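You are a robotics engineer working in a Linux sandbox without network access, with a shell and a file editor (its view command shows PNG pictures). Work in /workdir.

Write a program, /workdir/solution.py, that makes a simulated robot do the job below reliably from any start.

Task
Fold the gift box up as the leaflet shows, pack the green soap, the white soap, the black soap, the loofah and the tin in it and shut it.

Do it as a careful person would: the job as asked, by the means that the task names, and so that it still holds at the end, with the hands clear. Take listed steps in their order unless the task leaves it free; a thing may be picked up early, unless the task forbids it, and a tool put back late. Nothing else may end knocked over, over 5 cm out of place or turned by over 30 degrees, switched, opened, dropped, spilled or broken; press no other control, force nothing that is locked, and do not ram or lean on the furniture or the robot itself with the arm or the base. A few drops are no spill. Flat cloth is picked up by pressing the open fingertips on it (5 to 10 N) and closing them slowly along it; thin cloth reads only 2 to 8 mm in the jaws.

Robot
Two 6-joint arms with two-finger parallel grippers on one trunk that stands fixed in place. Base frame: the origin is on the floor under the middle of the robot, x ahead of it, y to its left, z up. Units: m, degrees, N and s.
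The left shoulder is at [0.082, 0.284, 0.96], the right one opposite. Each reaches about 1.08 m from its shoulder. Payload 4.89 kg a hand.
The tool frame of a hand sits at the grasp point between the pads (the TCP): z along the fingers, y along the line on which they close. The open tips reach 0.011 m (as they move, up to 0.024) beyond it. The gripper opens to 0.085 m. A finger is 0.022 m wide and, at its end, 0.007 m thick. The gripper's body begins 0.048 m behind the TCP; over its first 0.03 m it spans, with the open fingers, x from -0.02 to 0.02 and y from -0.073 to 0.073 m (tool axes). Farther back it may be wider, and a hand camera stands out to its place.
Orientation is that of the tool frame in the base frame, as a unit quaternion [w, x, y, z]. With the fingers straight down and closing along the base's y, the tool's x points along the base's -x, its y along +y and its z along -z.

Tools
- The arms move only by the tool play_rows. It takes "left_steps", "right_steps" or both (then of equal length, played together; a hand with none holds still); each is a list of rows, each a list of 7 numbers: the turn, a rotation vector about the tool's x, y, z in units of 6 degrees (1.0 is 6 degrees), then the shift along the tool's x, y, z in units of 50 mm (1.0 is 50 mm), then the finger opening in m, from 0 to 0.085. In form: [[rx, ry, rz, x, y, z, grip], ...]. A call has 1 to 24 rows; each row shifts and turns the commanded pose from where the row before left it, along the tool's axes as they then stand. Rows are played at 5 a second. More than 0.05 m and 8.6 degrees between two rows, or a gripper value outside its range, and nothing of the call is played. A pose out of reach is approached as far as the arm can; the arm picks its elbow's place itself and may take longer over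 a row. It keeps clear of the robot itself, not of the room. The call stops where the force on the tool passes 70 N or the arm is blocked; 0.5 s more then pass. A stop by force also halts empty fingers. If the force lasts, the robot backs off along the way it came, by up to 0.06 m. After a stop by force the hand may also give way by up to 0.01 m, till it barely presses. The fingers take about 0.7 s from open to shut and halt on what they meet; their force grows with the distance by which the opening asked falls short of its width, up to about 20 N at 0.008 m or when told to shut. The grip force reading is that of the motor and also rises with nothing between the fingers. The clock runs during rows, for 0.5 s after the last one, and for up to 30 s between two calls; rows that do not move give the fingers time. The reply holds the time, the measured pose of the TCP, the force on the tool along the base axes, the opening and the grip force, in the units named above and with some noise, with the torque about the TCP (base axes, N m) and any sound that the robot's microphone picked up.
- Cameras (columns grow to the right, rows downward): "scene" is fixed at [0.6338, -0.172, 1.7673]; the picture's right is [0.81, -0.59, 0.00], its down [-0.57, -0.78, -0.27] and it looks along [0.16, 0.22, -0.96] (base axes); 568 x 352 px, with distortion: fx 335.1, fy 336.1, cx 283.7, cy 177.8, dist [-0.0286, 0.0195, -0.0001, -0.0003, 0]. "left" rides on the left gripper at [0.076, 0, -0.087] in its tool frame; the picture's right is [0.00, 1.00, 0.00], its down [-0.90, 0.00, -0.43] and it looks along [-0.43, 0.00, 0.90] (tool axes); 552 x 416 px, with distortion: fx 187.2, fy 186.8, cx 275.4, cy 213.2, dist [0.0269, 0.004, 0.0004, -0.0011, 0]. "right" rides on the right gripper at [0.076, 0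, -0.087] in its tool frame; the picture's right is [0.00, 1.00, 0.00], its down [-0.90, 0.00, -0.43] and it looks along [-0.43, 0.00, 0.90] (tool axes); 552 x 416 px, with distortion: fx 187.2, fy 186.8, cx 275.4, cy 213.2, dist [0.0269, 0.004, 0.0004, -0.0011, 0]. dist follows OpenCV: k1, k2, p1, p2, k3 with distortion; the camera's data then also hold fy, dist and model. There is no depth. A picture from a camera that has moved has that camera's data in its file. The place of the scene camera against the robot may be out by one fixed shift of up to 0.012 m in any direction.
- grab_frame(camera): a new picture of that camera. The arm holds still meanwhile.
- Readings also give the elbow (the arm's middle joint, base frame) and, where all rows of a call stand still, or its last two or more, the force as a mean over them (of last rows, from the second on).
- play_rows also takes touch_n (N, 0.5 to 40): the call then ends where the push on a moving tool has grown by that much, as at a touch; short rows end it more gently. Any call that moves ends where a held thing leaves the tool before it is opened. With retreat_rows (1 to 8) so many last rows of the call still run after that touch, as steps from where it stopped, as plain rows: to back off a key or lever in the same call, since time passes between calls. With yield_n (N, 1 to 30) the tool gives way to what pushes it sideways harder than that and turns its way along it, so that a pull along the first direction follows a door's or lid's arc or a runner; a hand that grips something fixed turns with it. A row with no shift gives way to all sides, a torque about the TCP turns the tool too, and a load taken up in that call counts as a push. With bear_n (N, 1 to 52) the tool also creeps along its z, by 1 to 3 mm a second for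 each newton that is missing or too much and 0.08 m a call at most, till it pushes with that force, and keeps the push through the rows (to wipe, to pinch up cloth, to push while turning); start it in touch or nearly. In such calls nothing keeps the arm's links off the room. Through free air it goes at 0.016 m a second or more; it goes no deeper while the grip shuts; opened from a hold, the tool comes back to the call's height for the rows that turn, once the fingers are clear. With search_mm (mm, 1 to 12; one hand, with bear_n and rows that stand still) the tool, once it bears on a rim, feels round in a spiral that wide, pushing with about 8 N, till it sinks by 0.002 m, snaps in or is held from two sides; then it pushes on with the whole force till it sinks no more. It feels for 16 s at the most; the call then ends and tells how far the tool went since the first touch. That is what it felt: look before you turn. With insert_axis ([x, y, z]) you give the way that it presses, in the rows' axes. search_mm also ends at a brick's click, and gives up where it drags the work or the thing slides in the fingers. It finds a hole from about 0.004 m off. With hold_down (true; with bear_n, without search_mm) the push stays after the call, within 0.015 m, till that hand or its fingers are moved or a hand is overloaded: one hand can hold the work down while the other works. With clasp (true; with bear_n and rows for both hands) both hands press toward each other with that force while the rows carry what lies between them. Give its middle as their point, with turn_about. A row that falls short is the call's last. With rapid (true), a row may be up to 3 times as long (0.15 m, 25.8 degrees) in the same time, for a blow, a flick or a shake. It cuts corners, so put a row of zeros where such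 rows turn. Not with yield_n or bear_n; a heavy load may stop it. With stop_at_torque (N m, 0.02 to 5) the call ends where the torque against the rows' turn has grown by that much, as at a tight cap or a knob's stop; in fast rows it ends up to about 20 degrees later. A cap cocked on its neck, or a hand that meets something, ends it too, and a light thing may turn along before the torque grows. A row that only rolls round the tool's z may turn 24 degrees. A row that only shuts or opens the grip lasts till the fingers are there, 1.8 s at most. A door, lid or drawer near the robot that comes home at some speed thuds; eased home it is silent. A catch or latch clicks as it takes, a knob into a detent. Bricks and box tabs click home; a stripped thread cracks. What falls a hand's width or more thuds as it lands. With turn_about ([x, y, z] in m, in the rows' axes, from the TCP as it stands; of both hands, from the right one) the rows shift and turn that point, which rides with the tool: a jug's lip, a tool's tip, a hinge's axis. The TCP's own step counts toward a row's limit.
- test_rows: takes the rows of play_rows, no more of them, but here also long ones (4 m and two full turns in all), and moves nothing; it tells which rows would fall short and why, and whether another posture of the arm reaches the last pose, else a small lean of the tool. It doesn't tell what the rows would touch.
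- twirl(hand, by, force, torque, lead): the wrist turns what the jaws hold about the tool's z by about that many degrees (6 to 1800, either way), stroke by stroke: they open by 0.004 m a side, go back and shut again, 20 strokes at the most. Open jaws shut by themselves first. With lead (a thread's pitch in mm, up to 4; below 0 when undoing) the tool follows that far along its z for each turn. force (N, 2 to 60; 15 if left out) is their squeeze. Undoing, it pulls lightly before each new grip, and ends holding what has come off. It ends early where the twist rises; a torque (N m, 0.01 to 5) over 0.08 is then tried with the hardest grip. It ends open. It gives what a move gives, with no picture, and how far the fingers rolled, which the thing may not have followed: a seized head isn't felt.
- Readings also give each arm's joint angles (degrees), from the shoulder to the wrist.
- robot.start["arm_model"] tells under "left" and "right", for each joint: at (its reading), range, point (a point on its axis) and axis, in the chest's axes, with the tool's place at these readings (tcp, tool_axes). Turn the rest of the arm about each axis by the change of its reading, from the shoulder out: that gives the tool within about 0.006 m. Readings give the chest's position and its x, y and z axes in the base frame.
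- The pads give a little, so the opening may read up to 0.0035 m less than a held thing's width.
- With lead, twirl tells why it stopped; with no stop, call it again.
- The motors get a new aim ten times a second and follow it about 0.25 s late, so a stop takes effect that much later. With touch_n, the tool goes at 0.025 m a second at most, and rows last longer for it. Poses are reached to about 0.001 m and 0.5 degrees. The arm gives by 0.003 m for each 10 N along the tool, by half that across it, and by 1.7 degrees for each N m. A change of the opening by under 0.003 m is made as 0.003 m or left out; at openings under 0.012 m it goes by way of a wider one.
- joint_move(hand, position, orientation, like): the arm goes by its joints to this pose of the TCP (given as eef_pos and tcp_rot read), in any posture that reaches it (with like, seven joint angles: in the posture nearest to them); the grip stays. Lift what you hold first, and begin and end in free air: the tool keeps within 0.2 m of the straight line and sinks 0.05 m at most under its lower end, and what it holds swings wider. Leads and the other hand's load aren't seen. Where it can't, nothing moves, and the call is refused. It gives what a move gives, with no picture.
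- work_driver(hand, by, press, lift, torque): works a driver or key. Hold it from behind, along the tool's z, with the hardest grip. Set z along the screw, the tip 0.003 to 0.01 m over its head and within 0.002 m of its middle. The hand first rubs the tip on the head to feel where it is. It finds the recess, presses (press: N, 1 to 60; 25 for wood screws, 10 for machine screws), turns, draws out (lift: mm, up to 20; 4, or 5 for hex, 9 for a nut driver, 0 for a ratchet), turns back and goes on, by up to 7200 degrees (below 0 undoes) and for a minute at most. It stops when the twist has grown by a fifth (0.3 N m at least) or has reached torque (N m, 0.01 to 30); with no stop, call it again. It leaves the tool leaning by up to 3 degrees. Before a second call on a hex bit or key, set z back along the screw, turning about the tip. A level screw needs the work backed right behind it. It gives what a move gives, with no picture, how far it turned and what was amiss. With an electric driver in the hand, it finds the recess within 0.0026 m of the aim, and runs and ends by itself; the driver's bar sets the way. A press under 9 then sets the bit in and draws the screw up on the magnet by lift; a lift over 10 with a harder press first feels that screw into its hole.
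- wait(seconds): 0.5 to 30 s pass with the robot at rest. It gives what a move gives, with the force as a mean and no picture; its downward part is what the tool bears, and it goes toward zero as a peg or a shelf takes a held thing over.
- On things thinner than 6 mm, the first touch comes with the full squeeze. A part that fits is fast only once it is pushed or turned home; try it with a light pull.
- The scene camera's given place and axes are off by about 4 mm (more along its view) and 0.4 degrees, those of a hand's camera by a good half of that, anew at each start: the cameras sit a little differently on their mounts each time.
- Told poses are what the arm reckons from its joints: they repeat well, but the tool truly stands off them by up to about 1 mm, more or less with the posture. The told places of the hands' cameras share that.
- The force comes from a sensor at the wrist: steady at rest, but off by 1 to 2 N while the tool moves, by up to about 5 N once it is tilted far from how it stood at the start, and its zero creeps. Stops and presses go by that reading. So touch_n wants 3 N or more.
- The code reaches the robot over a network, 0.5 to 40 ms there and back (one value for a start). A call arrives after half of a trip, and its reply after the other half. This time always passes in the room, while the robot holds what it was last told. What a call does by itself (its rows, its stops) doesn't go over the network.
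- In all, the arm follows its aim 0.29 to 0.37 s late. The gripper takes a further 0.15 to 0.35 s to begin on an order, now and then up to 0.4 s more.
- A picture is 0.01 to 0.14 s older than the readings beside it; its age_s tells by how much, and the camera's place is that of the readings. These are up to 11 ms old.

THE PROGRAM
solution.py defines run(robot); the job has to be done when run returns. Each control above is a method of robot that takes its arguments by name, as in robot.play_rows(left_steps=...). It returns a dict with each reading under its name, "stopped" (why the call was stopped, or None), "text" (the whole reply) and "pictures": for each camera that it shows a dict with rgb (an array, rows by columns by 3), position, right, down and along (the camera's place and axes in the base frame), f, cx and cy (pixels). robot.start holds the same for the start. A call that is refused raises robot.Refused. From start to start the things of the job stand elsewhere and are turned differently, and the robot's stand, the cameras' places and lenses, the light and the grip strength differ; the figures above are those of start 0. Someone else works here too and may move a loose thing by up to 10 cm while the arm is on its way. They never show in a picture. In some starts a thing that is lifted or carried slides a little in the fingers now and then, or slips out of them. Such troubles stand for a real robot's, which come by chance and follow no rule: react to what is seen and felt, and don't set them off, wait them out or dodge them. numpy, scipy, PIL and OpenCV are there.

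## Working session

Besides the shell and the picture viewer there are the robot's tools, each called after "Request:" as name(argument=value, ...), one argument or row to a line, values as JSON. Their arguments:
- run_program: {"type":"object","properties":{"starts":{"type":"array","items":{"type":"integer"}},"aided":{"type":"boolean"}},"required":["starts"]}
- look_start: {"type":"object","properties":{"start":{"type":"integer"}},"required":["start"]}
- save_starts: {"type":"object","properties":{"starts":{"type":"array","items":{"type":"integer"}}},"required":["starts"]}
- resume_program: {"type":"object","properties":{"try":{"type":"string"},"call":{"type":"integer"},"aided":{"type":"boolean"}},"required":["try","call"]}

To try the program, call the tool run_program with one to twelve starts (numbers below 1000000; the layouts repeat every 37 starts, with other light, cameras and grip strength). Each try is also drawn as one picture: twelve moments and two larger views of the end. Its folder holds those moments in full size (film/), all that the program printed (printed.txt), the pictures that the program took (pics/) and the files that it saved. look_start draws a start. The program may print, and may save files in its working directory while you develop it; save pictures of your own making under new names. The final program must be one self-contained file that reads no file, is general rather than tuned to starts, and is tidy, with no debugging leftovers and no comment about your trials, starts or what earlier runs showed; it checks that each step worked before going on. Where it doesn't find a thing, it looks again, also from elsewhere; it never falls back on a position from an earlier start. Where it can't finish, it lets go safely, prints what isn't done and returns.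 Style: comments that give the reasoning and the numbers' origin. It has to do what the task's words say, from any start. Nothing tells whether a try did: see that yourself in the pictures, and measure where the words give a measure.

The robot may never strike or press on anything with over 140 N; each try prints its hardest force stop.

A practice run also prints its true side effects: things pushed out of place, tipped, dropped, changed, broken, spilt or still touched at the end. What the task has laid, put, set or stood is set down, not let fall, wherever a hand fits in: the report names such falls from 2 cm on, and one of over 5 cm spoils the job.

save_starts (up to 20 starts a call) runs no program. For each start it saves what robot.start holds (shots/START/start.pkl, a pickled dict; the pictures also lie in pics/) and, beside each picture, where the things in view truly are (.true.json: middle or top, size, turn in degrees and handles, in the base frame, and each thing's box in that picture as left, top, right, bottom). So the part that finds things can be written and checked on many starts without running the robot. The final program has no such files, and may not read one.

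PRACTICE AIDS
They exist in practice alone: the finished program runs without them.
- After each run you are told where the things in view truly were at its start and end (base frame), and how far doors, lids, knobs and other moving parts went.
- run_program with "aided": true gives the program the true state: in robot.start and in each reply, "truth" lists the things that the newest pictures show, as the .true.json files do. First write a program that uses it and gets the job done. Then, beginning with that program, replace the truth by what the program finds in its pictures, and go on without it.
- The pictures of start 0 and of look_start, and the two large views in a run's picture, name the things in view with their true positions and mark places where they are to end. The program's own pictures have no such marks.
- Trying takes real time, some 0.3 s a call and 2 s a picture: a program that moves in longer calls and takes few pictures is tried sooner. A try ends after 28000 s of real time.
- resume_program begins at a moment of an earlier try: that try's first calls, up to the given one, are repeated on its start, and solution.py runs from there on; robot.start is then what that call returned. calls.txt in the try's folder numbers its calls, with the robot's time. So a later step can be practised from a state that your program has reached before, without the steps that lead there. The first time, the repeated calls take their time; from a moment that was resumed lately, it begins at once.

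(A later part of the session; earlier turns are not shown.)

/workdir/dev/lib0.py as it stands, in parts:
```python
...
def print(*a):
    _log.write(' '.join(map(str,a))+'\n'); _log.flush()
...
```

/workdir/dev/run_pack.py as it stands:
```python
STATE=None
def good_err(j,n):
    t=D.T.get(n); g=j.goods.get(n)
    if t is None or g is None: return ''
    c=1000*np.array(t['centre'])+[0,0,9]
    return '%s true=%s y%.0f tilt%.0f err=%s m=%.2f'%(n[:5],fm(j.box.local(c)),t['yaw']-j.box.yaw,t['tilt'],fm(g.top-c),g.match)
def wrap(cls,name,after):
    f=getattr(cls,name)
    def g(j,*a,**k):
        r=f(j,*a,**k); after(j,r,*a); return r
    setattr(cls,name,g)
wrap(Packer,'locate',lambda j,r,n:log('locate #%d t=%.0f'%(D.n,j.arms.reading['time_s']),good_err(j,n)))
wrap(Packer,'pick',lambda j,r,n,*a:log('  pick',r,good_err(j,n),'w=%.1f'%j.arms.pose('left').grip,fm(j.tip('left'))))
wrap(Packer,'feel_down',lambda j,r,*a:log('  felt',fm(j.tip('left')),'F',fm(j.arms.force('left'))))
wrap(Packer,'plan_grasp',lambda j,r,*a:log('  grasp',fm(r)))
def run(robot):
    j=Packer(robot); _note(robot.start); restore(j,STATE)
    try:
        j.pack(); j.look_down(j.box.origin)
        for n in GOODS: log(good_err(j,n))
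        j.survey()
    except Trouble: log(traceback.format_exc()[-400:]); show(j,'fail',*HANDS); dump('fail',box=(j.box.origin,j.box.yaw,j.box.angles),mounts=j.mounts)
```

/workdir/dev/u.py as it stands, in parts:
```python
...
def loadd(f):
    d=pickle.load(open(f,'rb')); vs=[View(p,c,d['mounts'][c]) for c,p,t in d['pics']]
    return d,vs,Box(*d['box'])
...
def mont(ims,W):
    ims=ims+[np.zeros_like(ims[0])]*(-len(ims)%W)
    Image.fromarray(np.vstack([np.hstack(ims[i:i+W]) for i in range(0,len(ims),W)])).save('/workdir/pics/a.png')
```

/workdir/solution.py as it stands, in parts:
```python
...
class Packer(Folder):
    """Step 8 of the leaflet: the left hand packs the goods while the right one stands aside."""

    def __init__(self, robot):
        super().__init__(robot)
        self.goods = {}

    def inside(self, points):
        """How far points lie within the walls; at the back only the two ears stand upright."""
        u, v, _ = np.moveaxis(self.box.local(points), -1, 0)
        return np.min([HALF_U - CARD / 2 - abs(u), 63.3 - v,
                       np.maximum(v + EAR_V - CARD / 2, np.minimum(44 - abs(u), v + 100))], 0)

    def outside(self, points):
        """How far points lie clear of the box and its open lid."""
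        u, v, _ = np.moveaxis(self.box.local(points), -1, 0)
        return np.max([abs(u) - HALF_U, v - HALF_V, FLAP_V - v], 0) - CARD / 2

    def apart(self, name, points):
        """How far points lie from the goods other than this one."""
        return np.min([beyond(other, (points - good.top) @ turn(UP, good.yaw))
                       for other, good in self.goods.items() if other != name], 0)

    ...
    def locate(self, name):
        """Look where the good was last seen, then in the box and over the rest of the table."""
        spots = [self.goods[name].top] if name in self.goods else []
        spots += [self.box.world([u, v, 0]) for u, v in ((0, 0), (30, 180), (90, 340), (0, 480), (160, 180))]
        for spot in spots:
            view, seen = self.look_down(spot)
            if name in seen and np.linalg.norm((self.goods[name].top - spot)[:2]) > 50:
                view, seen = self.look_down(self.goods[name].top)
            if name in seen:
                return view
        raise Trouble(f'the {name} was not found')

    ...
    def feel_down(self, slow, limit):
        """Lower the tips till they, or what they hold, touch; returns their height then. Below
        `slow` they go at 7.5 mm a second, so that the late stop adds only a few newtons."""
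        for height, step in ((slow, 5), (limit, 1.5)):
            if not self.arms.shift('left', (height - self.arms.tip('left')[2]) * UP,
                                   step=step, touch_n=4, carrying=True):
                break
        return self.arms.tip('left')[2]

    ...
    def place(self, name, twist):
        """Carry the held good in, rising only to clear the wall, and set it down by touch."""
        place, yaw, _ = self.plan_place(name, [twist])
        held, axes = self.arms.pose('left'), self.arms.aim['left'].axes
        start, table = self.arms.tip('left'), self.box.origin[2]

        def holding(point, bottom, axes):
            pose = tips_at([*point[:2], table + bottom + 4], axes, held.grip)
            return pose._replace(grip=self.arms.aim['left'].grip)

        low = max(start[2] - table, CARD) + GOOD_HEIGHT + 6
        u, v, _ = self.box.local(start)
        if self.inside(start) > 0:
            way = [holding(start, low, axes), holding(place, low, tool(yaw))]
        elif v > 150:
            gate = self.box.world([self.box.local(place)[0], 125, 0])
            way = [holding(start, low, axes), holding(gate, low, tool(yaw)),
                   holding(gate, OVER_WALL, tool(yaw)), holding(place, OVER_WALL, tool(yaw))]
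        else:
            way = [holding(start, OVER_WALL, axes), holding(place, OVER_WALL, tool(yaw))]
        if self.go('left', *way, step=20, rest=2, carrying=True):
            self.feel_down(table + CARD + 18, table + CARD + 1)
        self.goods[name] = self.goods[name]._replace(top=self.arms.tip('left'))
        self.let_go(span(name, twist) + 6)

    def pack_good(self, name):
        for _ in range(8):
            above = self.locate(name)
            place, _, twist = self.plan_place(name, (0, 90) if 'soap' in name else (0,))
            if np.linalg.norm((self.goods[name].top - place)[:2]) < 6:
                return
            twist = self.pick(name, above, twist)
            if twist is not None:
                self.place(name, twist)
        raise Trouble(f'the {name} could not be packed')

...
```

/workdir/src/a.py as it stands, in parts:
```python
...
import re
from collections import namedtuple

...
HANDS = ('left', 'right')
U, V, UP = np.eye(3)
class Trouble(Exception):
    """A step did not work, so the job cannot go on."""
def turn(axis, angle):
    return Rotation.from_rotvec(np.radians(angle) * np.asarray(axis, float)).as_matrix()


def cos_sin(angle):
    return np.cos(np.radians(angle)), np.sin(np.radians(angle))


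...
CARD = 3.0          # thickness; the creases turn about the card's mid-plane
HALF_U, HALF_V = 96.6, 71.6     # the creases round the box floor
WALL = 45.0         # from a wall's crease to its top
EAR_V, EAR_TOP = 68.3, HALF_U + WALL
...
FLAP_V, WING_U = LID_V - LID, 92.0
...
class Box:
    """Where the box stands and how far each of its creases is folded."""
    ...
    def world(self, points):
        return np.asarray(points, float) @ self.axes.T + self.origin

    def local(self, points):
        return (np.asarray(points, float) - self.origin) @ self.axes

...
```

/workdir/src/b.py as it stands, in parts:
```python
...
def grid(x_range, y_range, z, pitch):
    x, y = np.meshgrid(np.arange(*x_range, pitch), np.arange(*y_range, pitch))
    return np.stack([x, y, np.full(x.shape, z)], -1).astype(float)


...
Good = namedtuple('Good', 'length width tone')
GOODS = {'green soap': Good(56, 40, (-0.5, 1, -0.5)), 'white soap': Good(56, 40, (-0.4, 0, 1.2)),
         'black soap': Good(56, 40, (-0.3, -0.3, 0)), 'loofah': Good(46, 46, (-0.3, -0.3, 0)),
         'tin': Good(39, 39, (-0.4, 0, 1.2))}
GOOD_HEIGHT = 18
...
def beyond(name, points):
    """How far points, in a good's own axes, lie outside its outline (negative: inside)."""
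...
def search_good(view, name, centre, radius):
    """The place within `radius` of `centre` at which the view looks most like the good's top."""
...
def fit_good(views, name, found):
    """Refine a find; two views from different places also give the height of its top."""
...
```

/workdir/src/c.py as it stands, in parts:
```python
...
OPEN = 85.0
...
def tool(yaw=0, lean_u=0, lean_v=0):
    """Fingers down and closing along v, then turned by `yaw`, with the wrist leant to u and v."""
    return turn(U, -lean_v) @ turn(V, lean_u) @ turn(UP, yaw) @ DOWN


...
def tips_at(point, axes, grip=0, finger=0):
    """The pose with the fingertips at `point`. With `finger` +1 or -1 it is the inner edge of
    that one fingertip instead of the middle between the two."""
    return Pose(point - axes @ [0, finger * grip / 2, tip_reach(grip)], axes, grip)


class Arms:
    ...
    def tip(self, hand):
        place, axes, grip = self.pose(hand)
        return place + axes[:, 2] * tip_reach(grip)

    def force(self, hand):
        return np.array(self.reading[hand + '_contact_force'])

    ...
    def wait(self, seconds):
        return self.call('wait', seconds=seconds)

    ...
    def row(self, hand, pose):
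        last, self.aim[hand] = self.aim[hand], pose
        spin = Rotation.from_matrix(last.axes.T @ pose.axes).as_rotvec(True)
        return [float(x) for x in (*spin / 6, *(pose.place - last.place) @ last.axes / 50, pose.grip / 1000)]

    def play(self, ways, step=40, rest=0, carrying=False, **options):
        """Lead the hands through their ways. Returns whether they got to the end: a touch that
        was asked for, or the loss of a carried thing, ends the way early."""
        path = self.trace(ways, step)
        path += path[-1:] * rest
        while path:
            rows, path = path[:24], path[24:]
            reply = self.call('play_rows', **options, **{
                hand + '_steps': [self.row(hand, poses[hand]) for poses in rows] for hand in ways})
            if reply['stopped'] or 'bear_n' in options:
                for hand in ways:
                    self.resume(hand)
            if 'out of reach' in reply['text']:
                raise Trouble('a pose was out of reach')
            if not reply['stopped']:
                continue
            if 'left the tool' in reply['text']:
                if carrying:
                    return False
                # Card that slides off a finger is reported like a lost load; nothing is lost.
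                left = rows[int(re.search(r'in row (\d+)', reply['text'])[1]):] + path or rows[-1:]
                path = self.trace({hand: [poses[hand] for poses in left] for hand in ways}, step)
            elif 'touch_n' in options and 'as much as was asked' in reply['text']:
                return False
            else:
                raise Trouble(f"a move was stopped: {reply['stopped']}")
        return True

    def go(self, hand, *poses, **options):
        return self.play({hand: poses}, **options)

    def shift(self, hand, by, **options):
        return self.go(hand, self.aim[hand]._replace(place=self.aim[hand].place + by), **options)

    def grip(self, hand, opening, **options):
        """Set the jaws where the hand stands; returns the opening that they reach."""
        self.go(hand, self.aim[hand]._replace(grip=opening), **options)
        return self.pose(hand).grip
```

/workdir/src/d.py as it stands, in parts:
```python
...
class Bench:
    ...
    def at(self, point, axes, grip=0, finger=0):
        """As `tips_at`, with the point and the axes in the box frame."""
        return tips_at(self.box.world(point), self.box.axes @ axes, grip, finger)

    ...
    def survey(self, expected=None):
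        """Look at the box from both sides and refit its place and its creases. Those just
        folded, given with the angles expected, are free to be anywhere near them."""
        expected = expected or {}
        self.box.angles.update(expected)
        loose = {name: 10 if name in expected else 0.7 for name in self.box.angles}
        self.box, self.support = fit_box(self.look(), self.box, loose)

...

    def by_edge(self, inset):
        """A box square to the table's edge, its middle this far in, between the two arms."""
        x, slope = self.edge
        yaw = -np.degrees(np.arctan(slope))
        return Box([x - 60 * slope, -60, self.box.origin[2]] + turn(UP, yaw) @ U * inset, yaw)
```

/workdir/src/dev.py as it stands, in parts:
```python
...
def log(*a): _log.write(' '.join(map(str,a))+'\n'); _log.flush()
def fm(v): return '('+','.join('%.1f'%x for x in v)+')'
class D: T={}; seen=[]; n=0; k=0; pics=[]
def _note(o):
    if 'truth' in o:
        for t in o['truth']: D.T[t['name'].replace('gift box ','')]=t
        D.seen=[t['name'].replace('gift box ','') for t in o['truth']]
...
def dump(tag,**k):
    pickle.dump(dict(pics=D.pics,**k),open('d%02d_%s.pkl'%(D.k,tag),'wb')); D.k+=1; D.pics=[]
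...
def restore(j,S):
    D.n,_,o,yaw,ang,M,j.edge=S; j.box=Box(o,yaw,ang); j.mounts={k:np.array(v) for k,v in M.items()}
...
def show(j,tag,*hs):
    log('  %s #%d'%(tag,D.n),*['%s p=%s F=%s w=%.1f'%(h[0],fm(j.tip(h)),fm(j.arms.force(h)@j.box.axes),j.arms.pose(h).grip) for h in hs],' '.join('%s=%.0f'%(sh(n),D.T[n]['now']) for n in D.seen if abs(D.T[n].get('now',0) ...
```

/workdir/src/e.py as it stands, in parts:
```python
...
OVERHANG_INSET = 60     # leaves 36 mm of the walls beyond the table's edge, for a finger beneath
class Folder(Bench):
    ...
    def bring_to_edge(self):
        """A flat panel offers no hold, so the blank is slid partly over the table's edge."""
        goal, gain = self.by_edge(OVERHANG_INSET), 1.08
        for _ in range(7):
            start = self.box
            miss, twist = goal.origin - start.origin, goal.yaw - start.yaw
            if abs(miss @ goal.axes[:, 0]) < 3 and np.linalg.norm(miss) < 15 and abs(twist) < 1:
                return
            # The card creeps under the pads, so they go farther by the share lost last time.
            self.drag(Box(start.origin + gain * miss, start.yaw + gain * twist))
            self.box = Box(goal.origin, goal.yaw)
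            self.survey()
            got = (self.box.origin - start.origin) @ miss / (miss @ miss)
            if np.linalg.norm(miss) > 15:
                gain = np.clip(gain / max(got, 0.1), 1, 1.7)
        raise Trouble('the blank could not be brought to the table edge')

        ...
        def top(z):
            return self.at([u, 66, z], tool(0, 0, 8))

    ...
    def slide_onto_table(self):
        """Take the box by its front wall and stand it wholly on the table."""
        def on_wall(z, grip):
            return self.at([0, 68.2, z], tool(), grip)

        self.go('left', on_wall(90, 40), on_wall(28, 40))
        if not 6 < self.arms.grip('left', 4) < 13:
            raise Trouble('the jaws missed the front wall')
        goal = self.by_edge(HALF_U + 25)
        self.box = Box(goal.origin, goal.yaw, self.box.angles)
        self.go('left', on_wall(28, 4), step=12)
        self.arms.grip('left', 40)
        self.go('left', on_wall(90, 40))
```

```bash
cd /workdir && python3 - <<'EOF'
import re
def sub(f,a,b,n=1):
    s=open(f).read(); assert a in s,(f,a); open(f,'w').write(s.replace(a,b,n))
sub('src/c.py','''    def play(self, ways''','''    def reaches(self, hand, pose):
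        """Whether the arm gets there with 15 mm to spare, which keeps its elbow bent."""
        last = self.aim[hand]
        rows = [self.row(hand, pose._replace(place=pose.place + 15 * U))]
        self.aim[hand] = last
        return 'fall short' not in self.robot.test_rows(**{hand + '_steps': rows})['text']

    def play(self, ways''')
sub('src/d.py','''    def by_edge(self, inset):
        """A box square to the table's edge, its middle this far in, between the two arms."""
        x, slope = self.edge
        yaw = -np.degrees(np.arctan(slope))
        return Box([x - 60 * slope, -60, self.box.origin[2]] + turn(UP, yaw) @ U * inset, yaw)''','''    def by_edge(self, inset, y):
        """The box set square to the table's edge, with its middle this far in."""
        x, slope = self.edge
        yaw = -np.degrees(np.arctan(slope))
        return Box([x + y * slope, y, self.box.origin[2]] + turn(UP, yaw) @ U * inset, yaw, self.box.angles)''')
sub('src/e.py','self.by_edge(OVERHANG_INSET), 1.08','self.by_edge(OVERHANG_INSET, -60), 1.08')
sub('src/e.py','''        goal = self.by_edge(HALF_U + 25)
        self.box = Box(goal.origin, goal.yaw, self.box.angles)
''','''        self.box = self.by_edge(HALF_U + 17, 10)
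''')
sub('src/e.py','stand it wholly on the table."""','stand it wholly on the table, in the left arm\'s reach."""')
EOF
cat > src/f.py <<'EOF'


# Where each good belongs (u, v) and the direction of its length there. The layout leaves 6 mm
# between the goods, room for the fingers in this order, and room for the wings and the flap.
SLOTS = {'green soap': (-49, -26, 90), 'white soap': (49, -26, 90), 'black soap': (-33, 29, 0),
         'loofah': (0, -30, 0), 'tin': (42, 29, 0)}
MATCH = 0.6         # a good's own pattern matches by about 0.8, other things by 0.5 at most
OVER_WALL = WALL + CARD + 8


class Grasp(namedtuple('Grasp', 'yaw lean twist')):
    """The hand's yaw, its lean about the line on which it shuts, and the good's yaw against it."""

    def axes(self):
        return turn(UP, self.yaw) @ tool(0, -self.lean)

    def span(self, name):
        return GOODS[name].length if self.twist else GOODS[name].width


def outline(name):
    length, width, _ = GOODS[name]
    ring = np.array([[*cos_sin(angle), 0] for angle in range(0, 360, 10)])
    half = np.array([length, width, 0]) / 2
    return ring * half if length == width else np.clip(40 * ring, -half, half)


def jaws(opening, thickness, width, height):
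    """Points, in the tool's axes, that fill both fingers' section this far above the tips."""
    return np.array([[x * width / 2, side * (opening / 2 + y * thickness), -height]
                     for x in (-1, 0, 1) for y in (0, 0.5, 1) for side in (-1, 1)])


class Packer(Folder):
    """Step 8 of the leaflet: the left hand packs the goods while the right one stands aside."""

    def __init__(self, robot):
        super().__init__(robot)
        self.goods = {}

    def inside(self, points):
        """How far points lie within the walls; at the back only the two ears stand upright."""
        u, v, _ = np.moveaxis(self.box.local(points), -1, 0)
        return np.min([HALF_U - CARD / 2 - abs(u), 63.3 - v,
                       np.maximum(v + EAR_V - CARD / 2, np.minimum(44 - abs(u), v + 100))], 0)

    def outside(self, points):
        """How far points lie clear of the box and its open lid."""
        u, v, _ = np.moveaxis(self.box.local(points), -1, 0)
        return np.max([abs(u) - HALF_U, v - HALF_V, FLAP_V - v], 0) - CARD / 2

    def apart(self, name, points):
        """How far points lie from the goods other than this one."""
        return np.min([np.full(points.shape[:-1], 99.0)] + [
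            beyond(other, (points - good.top) @ turn(UP, good.yaw))
            for other, good in self.goods.items() if other != name], 0)

    def room(self, name, places, grasp, spare):
        """The least gap that the jaws have at these places, opened `spare` wider than the good.
        The fingertips are 8 mm thick; level with the walls' tops the knuckles are 22 mm."""
        tips, knuckles = (places[..., None, :] + jaws(grasp.span(name) + spare, *section) @ grasp.axes().T
                          for section in ((8, 22, 7), (22, 28, 38)))
        walls = np.where(self.inside(places) > 0, self.inside(knuckles).min(-1), self.outside(knuckles).min(-1))
        return np.minimum(self.apart(name, tips).min(-1), walls)

    def plan_place(self, name, grasps):
        """The free place nearest to the good's slot, and the best of these grasps turned for it."""
        *slot, direction = SLOTS[name]
        offsets = grid((-120, 121), (-66, 67), 0, 2).reshape(-1, 3)
        places, plans = self.box.world(offsets + [*slot, CARD]), []
        for grasp, yaw in ((grasp, yaw) for grasp in grasps for yaw in (-90, 0)):
            grasp = grasp._replace(yaw=self.box.yaw + yaw)
            rim = places[:, None] + outline(name) @ turn(UP, grasp.yaw + grasp.twist).T
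            u, v, _ = np.moveaxis(self.box.local(rim), -1, 0)
            gaps = [self.apart(name, rim).min(1) - 4, self.room(name, places, grasp, 6),
                    np.min([83 - abs(u), v + 55, 51 - v], (0, 2))]
            crossways = 'soap' in name and (yaw + grasp.twist - direction) % 180 != 0
            cost = np.linalg.norm(offsets, axis=1) + 60 * crossways - 30 * np.minimum(gaps, 0).sum(0)
            plans.append((cost.min(), places[cost.argmin()], grasp))
        return min(plans, key=lambda plan: plan[0])[1:]

    def plan_grasp(self, name, twist):
        """The grasp and spare opening that leave the fingers room, if possible with the twist
        wanted. A good beyond the upright hand's reach is taken with a leaning one."""
        good, plans = self.goods[name], []
        turns = [(good.yaw - t, t) for t in (0, 90)] if 'soap' in name else [(y, 0) for y in range(0, 180, 30)]
        for (yaw, turned), lean, spare in product(turns, (0, 12, 24, 36), (16, 10, 6)):
            grasp = Grasp((yaw + 135) % 180 - 135, lean, turned)
            room = self.room(name, good.top, grasp, spare)
            merit = min(room, 3) + spare / 8 + 4 * (turned == twist) - lean / 6 - abs(grasp.yaw) / 1000
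            plans.append((merit, grasp, spare))
        for _, grasp, spare in sorted(plans, reverse=True):
            if self.arms.reaches('left', tips_at(good.top + 35 * UP, grasp.axes(), OPEN)):
                return grasp, spare
        raise Trouble(f'the {name} is out of reach')

    def look_down(self, spot):
        """A picture with the camera above a spot; returns it and the goods that it shows."""
        x, y, table = *spot[:2], self.box.origin[2]
        for back in range(0, 200, 25):
            pose = tips_at([x + 30 - back, y - 50, table + 125], tool(-90, -15), OPEN)
            if self.arms.reaches('left', pose):
                break
        self.go('left', pose, rest=2)
        view, seen = self.view('left'), {}
        finds = {name: search_good(view, name, np.array([x, y, table + 24]), 170) for name in GOODS}
        for name, found in sorted(finds.items(), key=lambda item: -item[1].match):
            # Where two patterns fit one place, it is the good whose pattern fits better.
            if found.match > MATCH and all(np.linalg.norm(found.top - other.top) > 30 for other in seen.values()):
                seen[name] = fit_good([view], name, found)
        self.goods.update(seen)
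        return view, seen

    def locate(self, name):
        """Look where the good was last seen, then in the box and over the rest of the table."""
        spots = [self.goods[name].top] if name in self.goods else []
        spots += [self.box.world([u, v, 0]) for u, v in ((0, 0), (30, 150), (90, 280), (0, 420), (170, 130))]
        for spot in spots:
            view, seen = self.look_down(spot)
            if name in seen and np.linalg.norm((seen[name].top - spot)[:2]) > 50:
                view, seen = self.look_down(seen[name].top)
            if name in seen:
                return view
        raise Trouble(f'the {name} was not found')

    def feel_down(self, slow, limit):
        """Lower the tips till they, or what they hold, touch; returns their height then. Below
        `slow` they go at 7.5 mm a second, so that the late stop adds only a few newtons."""
        for height, step in ((slow, 5), (limit, 1.5)):
            if not self.arms.shift('left', (height - self.arms.tip('left')[2]) * UP,
                                   step=step, touch_n=4, carrying=True):
                break
        return self.arms.tip('left')[2]

    def let_go(self, opening):
        self.arms.grip('left', opening)
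        self.arms.shift('left', max(self.box.origin[2] + 75 - self.arms.tip('left')[2], 0) * UP, step=15)

    def pick(self, name, above, twist):
        """Take hold of a good that the view `above` shows. Returns the grasp, or None if the
        good is no longer there."""
        grasp, spare = self.plan_grasp(name, twist)
        good, span = self.goods[name], grasp.span(name)
        hover = max(good.top[2] + 35, self.box.origin[2] + OVER_WALL)
        self.go('left', tips_at([*good.top[:2], hover], grasp.axes(), OPEN), rest=2)
        close = self.view('left')
        if search_good(close, name, good.top, 12).match < MATCH:
            return None
        good = self.goods[name] = fit_good([above, close], name, good)
        if 'soap' in name:
            grasp = grasp._replace(yaw=grasp.yaw + (good.yaw - grasp.yaw + 45) % 90 - 45)
        self.go('left', tips_at([*good.top[:2], hover], grasp.axes(), span + spare), rest=3)
        # The tips feel for what the good lies on; an early touch means that something is in the way.
        bottom = good.top[2] - GOOD_HEIGHT
        if self.feel_down(bottom + 12, bottom - 10) < bottom + 9 + grasp.lean / 6:
            # They swing down as they shut, so they first rise to end 4 mm above it.
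            shut = tips_at(self.arms.tip('left') + 4 * UP, grasp.axes(), span)
            self.go('left', shut._replace(grip=span + spare))
            if abs(self.arms.grip('left', span - 10) - span + 2) < 5:
                return grasp
        self.let_go(span + spare)
        return None

    def place(self, name, grasp):
        """Carry the held good in, rising only to clear the wall, and set it down by touch."""
        place, turned = self.plan_place(name, [grasp])
        start, table, span = self.arms.tip('left'), self.box.origin[2], grasp.span(name)
        hang = 3 + 11 * cos_sin(grasp.lean)[1]      # from the tips' middle to the good's underside

        def holding(point, height, grasp):
            return tips_at([*point[:2], table + height + hang], grasp.axes(), span)._replace(grip=span - 10)

        low = max(start[2] - table, CARD) + GOOD_HEIGHT + 6
        if self.inside(start) > 0:
            way = [holding(start, low, grasp), holding(place, low, turned)]
        elif self.box.local(start)[1] > 150:
            gate = self.box.world([self.box.local(place)[0], 125, 0])
            way = [holding(start, low, grasp), holding(gate, low, turned),
                   holding(gate, OVER_WALL, turned), holding(place, OVER_WALL, turned)]
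        else:
            way = [holding(start, OVER_WALL, grasp), holding(place, OVER_WALL, turned)]
        if self.go('left', *way, step=20, rest=2, carrying=True):
            self.feel_down(table + CARD + hang + 14, table + CARD - 2)
        self.goods[name] = self.goods[name]._replace(top=self.arms.tip('left'))
        self.let_go(span + 6)

    def pack_good(self, name):
        for _ in range(8):
            above = self.locate(name)
            place, grasp = self.plan_place(name, [Grasp(0, 0, twist) for twist in (0, 90)])
            if np.linalg.norm((self.goods[name].top - place)[:2]) < 6:
                return
            grasp = self.pick(name, above, grasp.twist)
            if grasp:
                self.place(name, grasp)
        raise Trouble(f'the {name} could not be packed')

    def pack(self):
        self.go('right', self.at([0, -330, 260], tool(0, 0, -15), OPEN))
        self.look_down(self.box.world([60, 280, 0]))
        for name in GOODS:
            self.pack_good(name)
EOF
sed -i 's/^from collections import namedtuple/from collections import namedtuple\nfrom itertools import product/' src/a.py
cat >> src/dev.py <<'EOF'
def good_err(j,n):
    t=D.T.get(n); g=j.goods.get(n)
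    if t is None or g is None: return ''
    c=1000*np.array(t['centre'])+[0,0,9]
    return '%s true=%s y%.0f tilt%.0f err=%s m=%.2f'%(n[:5],fm(j.box.local(c)),t['yaw']-j.box.yaw,t['tilt'],fm(g.top-c),g.match)
def wrap(cls,name,after):
    f=getattr(cls,name)
    def g(j,*a,**k):
        r=f(j,*a,**k); after(j,r,*a); return r
    setattr(cls,name,g)
wrap(Packer,'locate',lambda j,r,n:log('locate #%d t=%.0f'%(D.n,j.arms.reading['time_s']),good_err(j,n)))
wrap(Packer,'pick',lambda j,r,n,*a:log('  pick',r and fm(r),good_err(j,n),'w=%.1f'%j.arms.pose('left').grip,fm(j.tip('left'))))
wrap(Packer,'feel_down',lambda j,r,*a:log('  felt',fm(j.tip('left'))))
def fail(j):
    log(''.join(traceback.format_exc().split('\n')[-2:]),[f.name for f in traceback.extract_tb(sys.exc_info()[2])]); show(j,'fail',*HANDS); dump('fail',box=(j.box.origin,j.box.yaw,j.box.angles),mounts=j.mounts)
EOF
cat > src/run.py <<'EOF'
STATE=None
def run(robot):
    j=Packer(robot); _note(robot.start); restore(j,STATE)
    try:
        j.slide_onto_table(); j.survey()
        j.pack(); j.look_down(j.box.origin)
        for n in GOODS: log(good_err(j,n))
        j.survey()
    except Trouble: fail(j)
EOF
./B 043 187
```

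```text
(no output)
```

Request:
resume_program(
  try="043_start2",
  call=187,
  aided=true,
)

```text
start 2: the program ran to its end; ended at 673 s after 153 calls; force stops 0; side effects: none; picture: runs/048_start2/film.png
truly, at the start (base frame, m): gift box middle [0.8, -0.06, 0.741], turned 155.0 degrees; green soap middle [0.721, 0.265, 0.758], turned -87.0 degrees; gift box inside top [0.8, -0.061, 0.743], turned 155.0 degrees; white soap middle [0.809, 0.262, 0.758], turned -98.0 degrees; black soap middle [0.897, 0.26, 0.758], turned -86.0 degrees; loofah middle [0.861, 0.344, 0.758], turned -91.0 degrees; tin middle [0.761, 0.347, 0.758], turned -91.0 degrees; gift box right lid wing middle [0.623, -0.183, 0.741], turned to 0.0 degrees (shut 90.0, open 0.0); gift box right back ear middle [0.653, -0.095, 0.741], turned to 0.0 degrees (shut 90.0, open 0.0); gift box right side middle [0.692, -0.01, 0.741], turned to 0.0 degrees (shut 90.0, open 0.0); gift box lid middle [0.723, -0.226, 0.741], turned to 0.0 degrees (shut 90.0, open 0.0); gift box back wall middle [0.761, -0.145, 0.741], turned to -0.0 degrees (shut 90.0, open 0.0); gift box lid flap middle [0.687, -0.303, 0.741], turned to 0.0 degrees (shut 90.0, open 0.0); gift box right front ear middle [0.733, 0.078, 0.741], turned to -0.0 degrees (shut 90.0, open 0.0); goods board middle [0.81, 0.3, 0.744], turned -91.0 degrees
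truly, at the end (base frame, m): gift box middle [0.74, 0.01, 0.741], turned 180.0 degrees; green soap middle [0.691, -0.017, 0.752], turned -90.0 degrees; gift box inside top [0.74, 0.008, 0.743], turned 180.0 degrees; white soap middle [0.788, -0.019, 0.752], turned -91.0 degrees; black soap middle [0.706, 0.04, 0.752], turned 179.0 degrees; loofah middle [0.738, -0.021, 0.752], turned -92.0 degrees; tin middle [0.78, 0.04, 0.752], turned 179.0 degrees; gift box lid flap middle [0.739, -0.193, 0.873], turned to 65.7 degrees (shut 90.0, open 0.0); gift box wall top middle [0.74, 0.078, 0.787], turned to 88.7 degrees (shut 90.0, open 0.0); gift box front wall middle [0.74, 0.082, 0.764], turned to 89.4 degrees (shut 90.0, open 0.0); gift box inner wall middle [0.74, 0.075, 0.765], turned to 90.4 degrees (shut 90.0, open 0.0); gift box lid middle [0.739, -0.147, 0.813], turned to -0.4 degrees (shut 90.0, open 0.0); gift box right front ear middle [0.672, 0.079, 0.764], turned to 89.6 degrees (shut 90.0, open 0.0); gift box left lid wing middle [0.832, -0.139, 0.828], turned to 87.0 degrees (shut 90.0, open 0.0); gift box right lid wing middle [0.646, -0.138, 0.828], turned to 87.3 degrees (shut 90.0, open 0.0); goods board middle [0.81, 0.3, 0.744], turned -91.0 degrees
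truly, parts that move: gift box right lid wing turns from 90 (shut) to 0 (open) degrees: 0 at the start, 0 to 148.4 on the way, 87.3 at the end; gift box right back ear turns from 90 (shut) to 0 (open) degrees: 0 at the start, -54.3 to 152.7 on the way, 89.5 at the end; gift box right side turns from 90 (shut) to 0 (open) degrees: 0 at the start, 0 to 153.2 on the way, 90.3 at the end; gift box lid turns from 90 (shut) to 0 (open) degrees: 0 at the start, -0.4 to 3.5 on the way, -0.4 at the end; gift box back wall turns from 90 (shut) to 0 (open) degrees: -0 at the start, -0 to 90.9 on the way, 40.3 at the end; gift box lid flap turns from 90 (shut) to 0 (open) degrees: 0 at the start, -20.8 to 114 on the way, 65.7 at the end; gift box right front ear turns from 90 (shut) to 0 (open) degrees: -0 at the start, -54.4 to 151.5 on the way, 89.6 at the end; gift box left lid wing turns from 90 (shut) to 0 (open) degrees: 0 at the start, 0 to 148.1 on the way, 87 at the end
```

```bash
cd /workdir && ./L | cut -c1-220
```

```text
== 048_start2
look #195 t=428 box=(739.3,8.6) -0.6 err=(-0.7,-1.1) -0.6 sh=0.96 FS=93 NS=92 NBE=86 FBE=93 NFE=102/90 FFE=91/90 FW=87/89 WT=91/89 IW=93/90 BW=41 LID=0/-0 NWG=89/87 FWG=90/87 FL=70/66
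locate #200 t=437 green true=(-20.7,256.2,26.7) y-86 tilt0 err=(0.9,-0.5,-2.7) m=0.80
  felt (-19.8,255.6,8.7)
  pick (-87.7,0.0,0.0) green true=(-19.7,256.2,26.7) y-87 tilt0 err=(-0.2,-0.7,-2.1) m=0.78 w=39.9 (-19.7,255.5,11.9)
  felt (-47.6,-26.7,5.9)
locate #214 t=464 green true=(-48.0,-26.1,20.7) y-89 tilt0 err=(0.9,-0.3,3.3) m=0.78
locate #216 t=468 white true=(67.3,254.0,26.7) y-97 tilt0 err=(1.1,0.0,-2.7) m=0.87
  felt (68.6,254.4,9.1)
  pick (-98.6,0.0,0.0) white true=(68.3,254.1,26.7) y-98 tilt0 err=(-0.4,-0.1,-1.5) m=0.80 w=39.9 (68.5,254.5,11.5)
  felt (48.7,-26.7,5.6)
locate #230 t=496 white true=(49.0,-26.1,20.7) y-90 tilt0 err=(-0.2,0.3,3.3) m=0.87
locate #232 t=500 black true=(155.3,252.9,26.7) y-85 tilt0 err=(1.4,-0.0,-2.7) m=0.88
  felt (157.4,253.5,8.9)
  pick (3.1,0.0,90.0) black true=(155.3,253.9,26.7) y-86 tilt0 err=(1.3,-1.0,-3.6) m=0.88 w=55.9 (157.2,253.4,11.5)
  felt (-33.6,29.0,10.4)
locate #246 t=528 black true=(-33.6,31.1,20.7) y180 tilt0 err=(0.8,1.5,3.3) m=0.74
locate #248 t=533 loofa true=(118.5,336.5,26.7) y-90 tilt0 err=(0.9,-0.2,-2.7) m=0.88
  felt (119.9,336.5,9.0)
  pick None loofa true=(118.5,336.5,26.7) y-91 tilt0 err=(1.3,-0.0,-0.3) m=0.86 w=62.1 (120.2,336.6,75.3)
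locate #259 t=554 loofa true=(118.5,336.5,26.7) y-91 tilt0 err=(1.0,-0.4,-2.7) m=0.88
  felt (119.8,336.6,9.1)
  pick None loofa true=(118.5,336.5,26.7) y-91 tilt0 err=(1.3,-0.1,-0.5) m=0.85 w=62.4 (120.0,336.5,74.4)
locate #270 t=574 loofa true=(118.5,336.5,26.7) y-91 tilt0 err=(1.2,-0.4,-2.7) m=0.87
  felt (120.8,335.9,9.0)
  pick None loofa true=(118.5,336.5,26.7) y-91 tilt0 err=(1.5,-0.2,-1.0) m=0.85 w=62.4 (120.6,336.2,75.3)
locate #281 t=596 loofa true=(118.5,336.5,26.7) y-91 tilt0 err=(1.1,-1.0,-2.7) m=0.88
  felt (119.1,336.1,9.1)
  pick (0.0,0.0,0.0) loofa true=(118.5,336.5,26.7) y-91 tilt0 err=(1.3,-0.6,-0.6) m=0.86 w=46.1 (119.1,336.2,10.9)
  felt (-0.7,-29.6,5.2)
locate #296 t=630 loofa true=(-1.0,-29.6,20.7) y-91 tilt0 err=(1.0,0.2,3.3) m=0.87
locate #298 t=635 tin true=(18.5,338.6,26.7) y-90 tilt0 err=(1.0,-1.8,-2.7) m=0.84
  felt (21.9,336.7,8.9)
  pick (0.0,0.0,0.0) tin true=(18.5,336.6,26.7) y-90 tilt0 err=(0.9,0.6,-3.7) m=0.79 w=38.8 (21.9,336.5,11.8)
  felt (40.9,28.7,5.7)
locate #312 t=664 tin true=(40.4,31.8,20.7) y180 tilt0 err=(0.9,0.2,3.3) m=0.94
green true=(-48.0,-26.1,20.7) y-89 tilt0 err=(2.3,0.3,3.3) m=0.78
white true=(49.0,-27.1,20.7) y-90 tilt0 err=(-1.3,1.4,3.3) m=0.79
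black true=(-33.6,31.1,20.7) y180 tilt0 err=(1.6,-1.0,3.3) m=0.76
loofa true=(-1.0,-29.6,20.7) y-91 tilt0 err=(0.8,0.3,3.3) m=0.85
tin true=(40.4,31.8,20.7) y180 tilt0 err=(0.4,-0.9,3.3) m=0.95
look #317 t=673 box=(739.3,8.9) -0.5 err=(-0.7,-0.8) -0.5 sh=0.96 FS=93 NS=92 NBE=86 FBE=93 NFE=102/90 FFE=91/90 FW=88/89 WT=91/89 IW=93/90 BW=40 LID=1/-0 NWG=89/87 FWG=90/87 FL=70/66
```

```bash
cd /workdir && sed -n 246,292p runs/048_start2/calls.txt | tr '\n' ';'; cat >> src/dev.py <<'EOF'
wrap(Arms,'grip',lambda a,r,h,w:log('  grip %s %.0f -> %.1f F=%.0f'%(h[0],w,r,a.reading[h+'_grasp_force'])) if r<w-1.5 or r>w+1.5 else 0)
EOF
ls runs/048_start2/pics | grep png | tr '\n' ' '; ls runs/048_start2; cat > dev/t5.py <<'EOF'
exec(open('/workdir/dev/u.py').read())
d,vs,b=loadd(glob.glob('/workdir/runs/048*/d01*')[0])
print(len(vs))
mont([vs[i].rgb.astype(np.uint8) for i in (9,11,-6,-4,-3,-2)],3)
EOF
python3 dev/t5.py
```

```text
246 511.8 s play_rows;247 512.6 s play_rows;248 514.0 s play_rows;249 519.3 s play_rows;250 521.6 s play_rows;251 523.6 s play_rows;252 524.9 s play_rows;253 526.6 s play_rows;254 526.6 s test_rows;255 528.1 s play_rows;256 528.1 s grab_frame;257 529.9 s test_rows;258 532.8 s play_rows;259 532.8 s grab_frame;260 534.7 s test_rows;261 538.2 s play_rows;262 538.2 s grab_frame;263 539.8 s play_rows;264 542.1 s play_rows;265 544.8 s play_rows;266 545.7 s play_rows;267 547.2 s play_rows;268 548.5 s play_rows;269 550.0 s play_rows;270 550.0 s test_rows;271 553.5 s play_rows;272 553.5 s grab_frame;273 555.4 s test_rows;274 558.9 s play_rows;275 558.9 s grab_frame;276 560.5 s play_rows;277 562.8 s play_rows;278 565.5 s play_rows;279 566.4 s play_rows;280 567.9 s play_rows;281 569.4 s play_rows;282 570.9 s play_rows;283 570.9 s test_rows;284 574.4 s play_rows;285 574.4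 s grab_frame;286 576.2 s test_rows;287 579.7 s play_rows;288 579.7 s grab_frame;289 581.3 s play_rows;290 583.6 s play_rows;291 586.3 s play_rows;292 587.2 s play_rows;227_right.png 235_left.png 236_right.png 240_left.png 243_left.png 246_left.png 260_left.png 264_left.png 267_left.png 281_left.png 284_left.png 287_left.png 301_left.png 304_left.png 307_left.png 318_left.png 321_left.png 331_left.png 335_left.png 345_left.png 348_left.png 363_left.png 366_left.png 369_left.png 383_left.png 386_left.png 388_left.png 389_right.png calls.txt
d00_look.pkl
d01_look.pkl
film
film.png
log.txt
pics
printed.txt
solution.py
state.txt
25
```

View /workdir/pics/a.png

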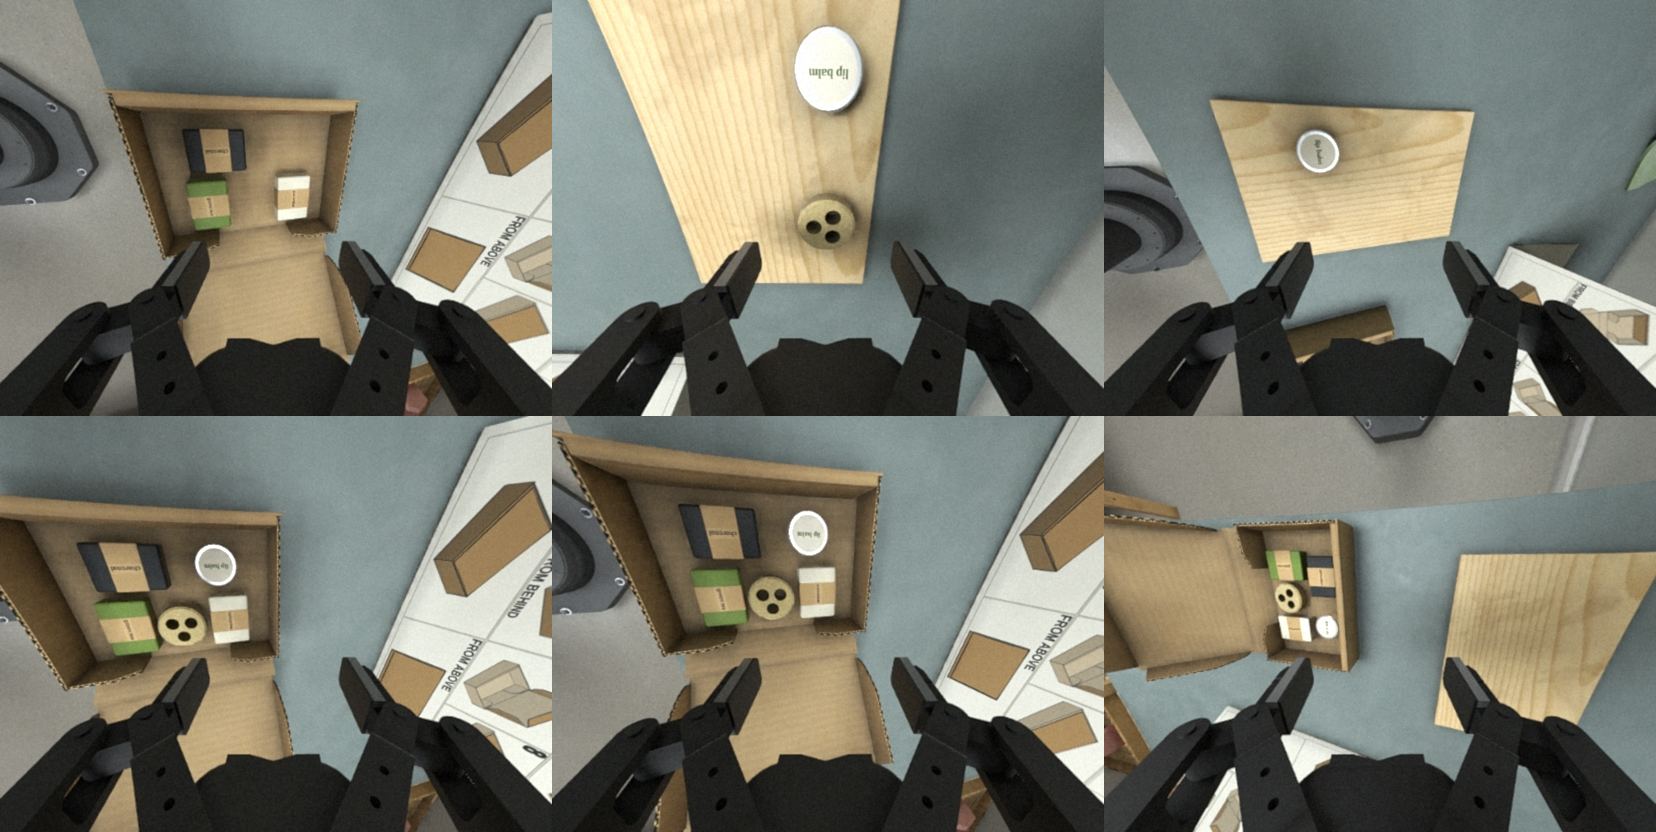

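```bash
cd /workdir && cp src/run.py dev/run_pack.py && cat > src/run.py <<'EOF'
STATE=None
def run(robot):
    j=Packer(robot); _note(robot.start); restore(j,STATE); A=j.arms
    for k in range(5):
        A.grip('left',36); log(A.reading['time_s'],A.pose('left').grip,A.reading['left_grasp_force'],fm(A.force('left')))
        A.wait(.5); log('   ',A.pose('left').grip,A.reading['left_grasp_force'])
        A.grip('left',62)
EOF
./B 048 195
```

```text
(no output)
```

Request:
resume_program(
  try="048_start2",
  call=266,
  aided=true,
)

```text
start 2: the program ran to its end; ended at 561 s after 15 calls; force stops 0; side effects: none; picture: runs/049_start2/film.png
truly, at the start (base frame, m): gift box middle [0.8, -0.06, 0.741], turned 155.0 degrees; green soap middle [0.721, 0.265, 0.758], turned -87.0 degrees; gift box inside top [0.8, -0.061, 0.743], turned 155.0 degrees; white soap middle [0.809, 0.262, 0.758], turned -98.0 degrees; black soap middle [0.897, 0.26, 0.758], turned -86.0 degrees; loofah middle [0.861, 0.344, 0.758], turned -91.0 degrees; tin middle [0.761, 0.347, 0.758], turned -91.0 degrees; gift box right lid wing middle [0.623, -0.183, 0.741], turned to 0.0 degrees (shut 90.0, open 0.0); gift box right back ear middle [0.653, -0.095, 0.741], turned to 0.0 degrees (shut 90.0, open 0.0); gift box right side middle [0.692, -0.01, 0.741], turned to 0.0 degrees (shut 90.0, open 0.0); gift box lid middle [0.723, -0.226, 0.741], turned to 0.0 degrees (shut 90.0, open 0.0); gift box back wall middle [0.761, -0.145, 0.741], turned to -0.0 degrees (shut 90.0, open 0.0); gift box lid flap middle [0.687, -0.303, 0.741], turned to 0.0 degrees (shut 90.0, open 0.0); gift box right front ear middle [0.733, 0.078, 0.741], turned to -0.0 degrees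 (shut 90.0, open 0.0); goods board middle [0.81, 0.3, 0.744], turned -91.0 degrees
truly, at the end (base frame, m): gift box middle [0.74, 0.01, 0.741], turned 180.0 degrees; green soap middle [0.713, 0.226, 0.758], turned -88.0 degrees; gift box inside top [0.74, 0.008, 0.743], turned 180.0 degrees; white soap middle [0.809, 0.262, 0.758], turned -98.0 degrees; black soap middle [0.897, 0.26, 0.758], turned -86.0 degrees; loofah middle [0.861, 0.344, 0.758], turned -91.0 degrees; tin middle [0.761, 0.347, 0.758], turned -91.0 degrees; goods board middle [0.81, 0.3, 0.744], turned -91.0 degrees; gift box lid flap middle [0.739, -0.193, 0.874], turned to 65.7 degrees (shut 90.0, open 0.0); gift box lid middle [0.739, -0.147, 0.813], turned to -0.4 degrees (shut 90.0, open 0.0); gift box right lid wing middle [0.646, -0.138, 0.828], turned to 87.3 degrees (shut 90.0, open 0.0); gift box left lid wing middle [0.832, -0.139, 0.828], turned to 87.0 degrees (shut 90.0, open 0.0); gift box back wall middle [0.739, -0.079, 0.756], turned to 40.3 degrees (shut 90.0, open 0.0); gift box right back ear middle [0.668, -0.058, 0.764], turned to 89.5 degrees (shut 90.0, open 0.0); gift box left back ear middle [0.81, -0.06, 0.764], turned to 88.0 degrees (shut 90.0, open 0.0); gift box wall top middle [0.74, 0.078, 0.787], turned to 88.7 degrees (shut 90.0, open 0.0)
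truly, parts that move: gift box right lid wing turns from 90 (shut) to 0 (open) degrees: 0 at the start, 0 to 87.3 on the way, 87.3 at the end; gift box right back ear turns from 90 (shut) to 0 (open) degrees: 0 at the start, 0 to 89.6 on the way, 89.5 at the end; gift box right side turns from 90 (shut) to 0 (open) degrees: 0 at the start, 0 to 90.3 on the way, 90.3 at the end; gift box lid turns from 90 (shut) to 0 (open) degrees: 0 at the start, -0.4 to 0 on the way, -0.4 at the end; gift box back wall turns from 90 (shut) to 0 (open) degrees: -0 at the start, -0 to 40.3 on the way, 40.3 at the end; gift box lid flap turns from 90 (shut) to 0 (open) degrees: 0 at the start, 0 to 65.7 on the way, 65.7 at the end; gift box right front ear turns from 90 (shut) to 0 (open) degrees: -0 at the start, -0 to 89.6 on the way, 89.6 at the end; gift box wall top turns from 90 (shut) to 0 (open) degrees: 89.2 at the start, 88.7 to 89.4 on the way, 88.7 at the end
```

```bash
cd /workdir && ./L | cut -c1-220
```

```text
== 049_start2
   !! #196 hardest press of base, trunk or arm so far: 95 N
543.1 36.0 0.2 (-1.2,0.1,0.3)
   !! #197 hardest press of base, trunk or arm so far: 95 N
    36.0 0.0
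   !! #198 hardest press of base, trunk or arm so far: 95 N
   !! #199 hardest press of base, trunk or arm so far: 95 N
546.8 36.0 0.0 (-1.4,-0.6,0.3)
   !! #200 hardest press of base, trunk or arm so far: 95 N
    36.0 0.0
   !! #201 hardest press of base, trunk or arm so far: 95 N
   !! #202 hardest press of base, trunk or arm so far: 95 N
550.6 36.0 0.2 (-0.9,-0.4,0.3)
   !! #203 hardest press of base, trunk or arm so far: 95 N
    36.0 0.1
   !! #204 hardest press of base, trunk or arm so far: 95 N
   !! #205 hardest press of base, trunk or arm so far: 95 N
554.6 36.0 0.0 (-1.2,-0.4,0.6)
   !! #206 hardest press of base, trunk or arm so far: 95 N
    36.0 0.0
   !! #207 hardest press of base, trunk or arm so far: 95 N
   !! #208 hardest press of base, trunk or arm so far: 95 N
558.4 36.0 0.0 (-0.9,-0.4,0.1)
   !! #209 hardest press of base, trunk or arm so far: 95 N
    36.0 0.0
   !! #210 hardest press of base, trunk or arm so far: 95 N
```

```bash
cd /workdir && diff <(cut -d' ' -f1,2,4 runs/048_start2/calls.txt | head -266) <(cut -d' ' -f1,2,4 runs/049_start2/calls.txt| head -266) | head -12; paste <(head -266 runs/048_start2/calls.txt) <(head -266 runs/049_start2/calls.txt) | sed -n '186,225p'; ls runs/049_start2/film; ./M s=0.8 film/08 film/09 film/1
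```

```text
211,266c211,266
< 211 453.9 play_rows
< 212 456.2 play_rows
< 213 459.2 play_rows
< 214 460.5 play_rows
< 215 462.2 play_rows
< 216 462.2 test_rows
< 217 463.7 play_rows
< 218 463.7 grab_frame
< 219 465.5 test_rows
< 220 468.2 play_rows
< 221 468.2 grab_frame
186 417.9 s grab_frame	186 417.9 s grab_frame
187 418.0 s grab_frame	187 418.0 s grab_frame
188 419.7 s play_rows	188 419.7 s play_rows
189 422.1 s play_rows	189 422.1 s play_rows
190 424.2 s play_rows	190 424.2 s play_rows
191 425.5 s play_rows	191 425.5 s play_rows
192 426.6 s play_rows	192 426.6 s play_rows
193 428.3 s play_rows	193 428.3 s play_rows
194 428.3 s grab_frame	194 428.3 s grab_frame
195 428.3 s grab_frame	195 428.3 s grab_frame
196 430.1 s play_rows	196 430.1 s play_rows
197 430.1 s test_rows	197 430.1 s test_rows
198 433.6 s play_rows	198 433.6 s play_rows
199 433.6 s grab_frame	199 433.6 s grab_frame
200 435.0 s test_rows	200 435.0 s test_rows
201 436.7 s play_rows	201 436.7 s play_rows
202 436.7 s grab_frame	202 436.7 s grab_frame
203 438.6 s test_rows	203 438.6 s test_rows
204 440.2 s play_rows	204 440.2 s play_rows
205 440.3 s grab_frame	205 440.3 s grab_frame
206 441.9 s play_rows	206 441.9 s play_rows
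207 444.4 s play_rows	207 444.4 s play_rows
208 446.8 s play_rows	208 446.8 s play_rows
209 447.7 s play_rows	209 447.7 s play_rows
210 449.0 s play_rows	210 449.0 s play_rows
211 453.9 s play_rows	211 451.1 s play_rows
212 456.2 s play_rows	212 453.4 s play_rows
213 459.2 s play_rows	213 454.7 s play_rows
214 460.5 s play_rows	214 456.2 s play_rows
215 462.2 s play_rows	215 457.9 s play_rows
216 462.2 s test_rows	216 457.9 s test_rows
217 463.7 s play_rows	217 459.4 s play_rows
218 463.7 s grab_frame	218 459.4 s grab_frame
219 465.5 s test_rows	219 461.2 s test_rows
220 468.2 s play_rows	220 463.9 s play_rows
221 468.2 s grab_frame	221 463.9 s grab_frame
222 470.0 s test_rows	222 465.7 s test_rows
223 471.7 s play_rows	223 467.0 s play_rows
224 471.7 s grab_frame	224 467.0 s grab_frame
225 473.3 s play_rows	225 468.6 s play_rows
00_418s.png
01_440s.png
02_440s.png
03_464s.png
04_464s.png
05_489s.png
06_489s.png
07_516s.png
08_516s.png
09_543s.png
10_543s.png
11_561s.png
['08_516s.png', '09_543s.png', '10_543s.png', '11_561s.png']
```

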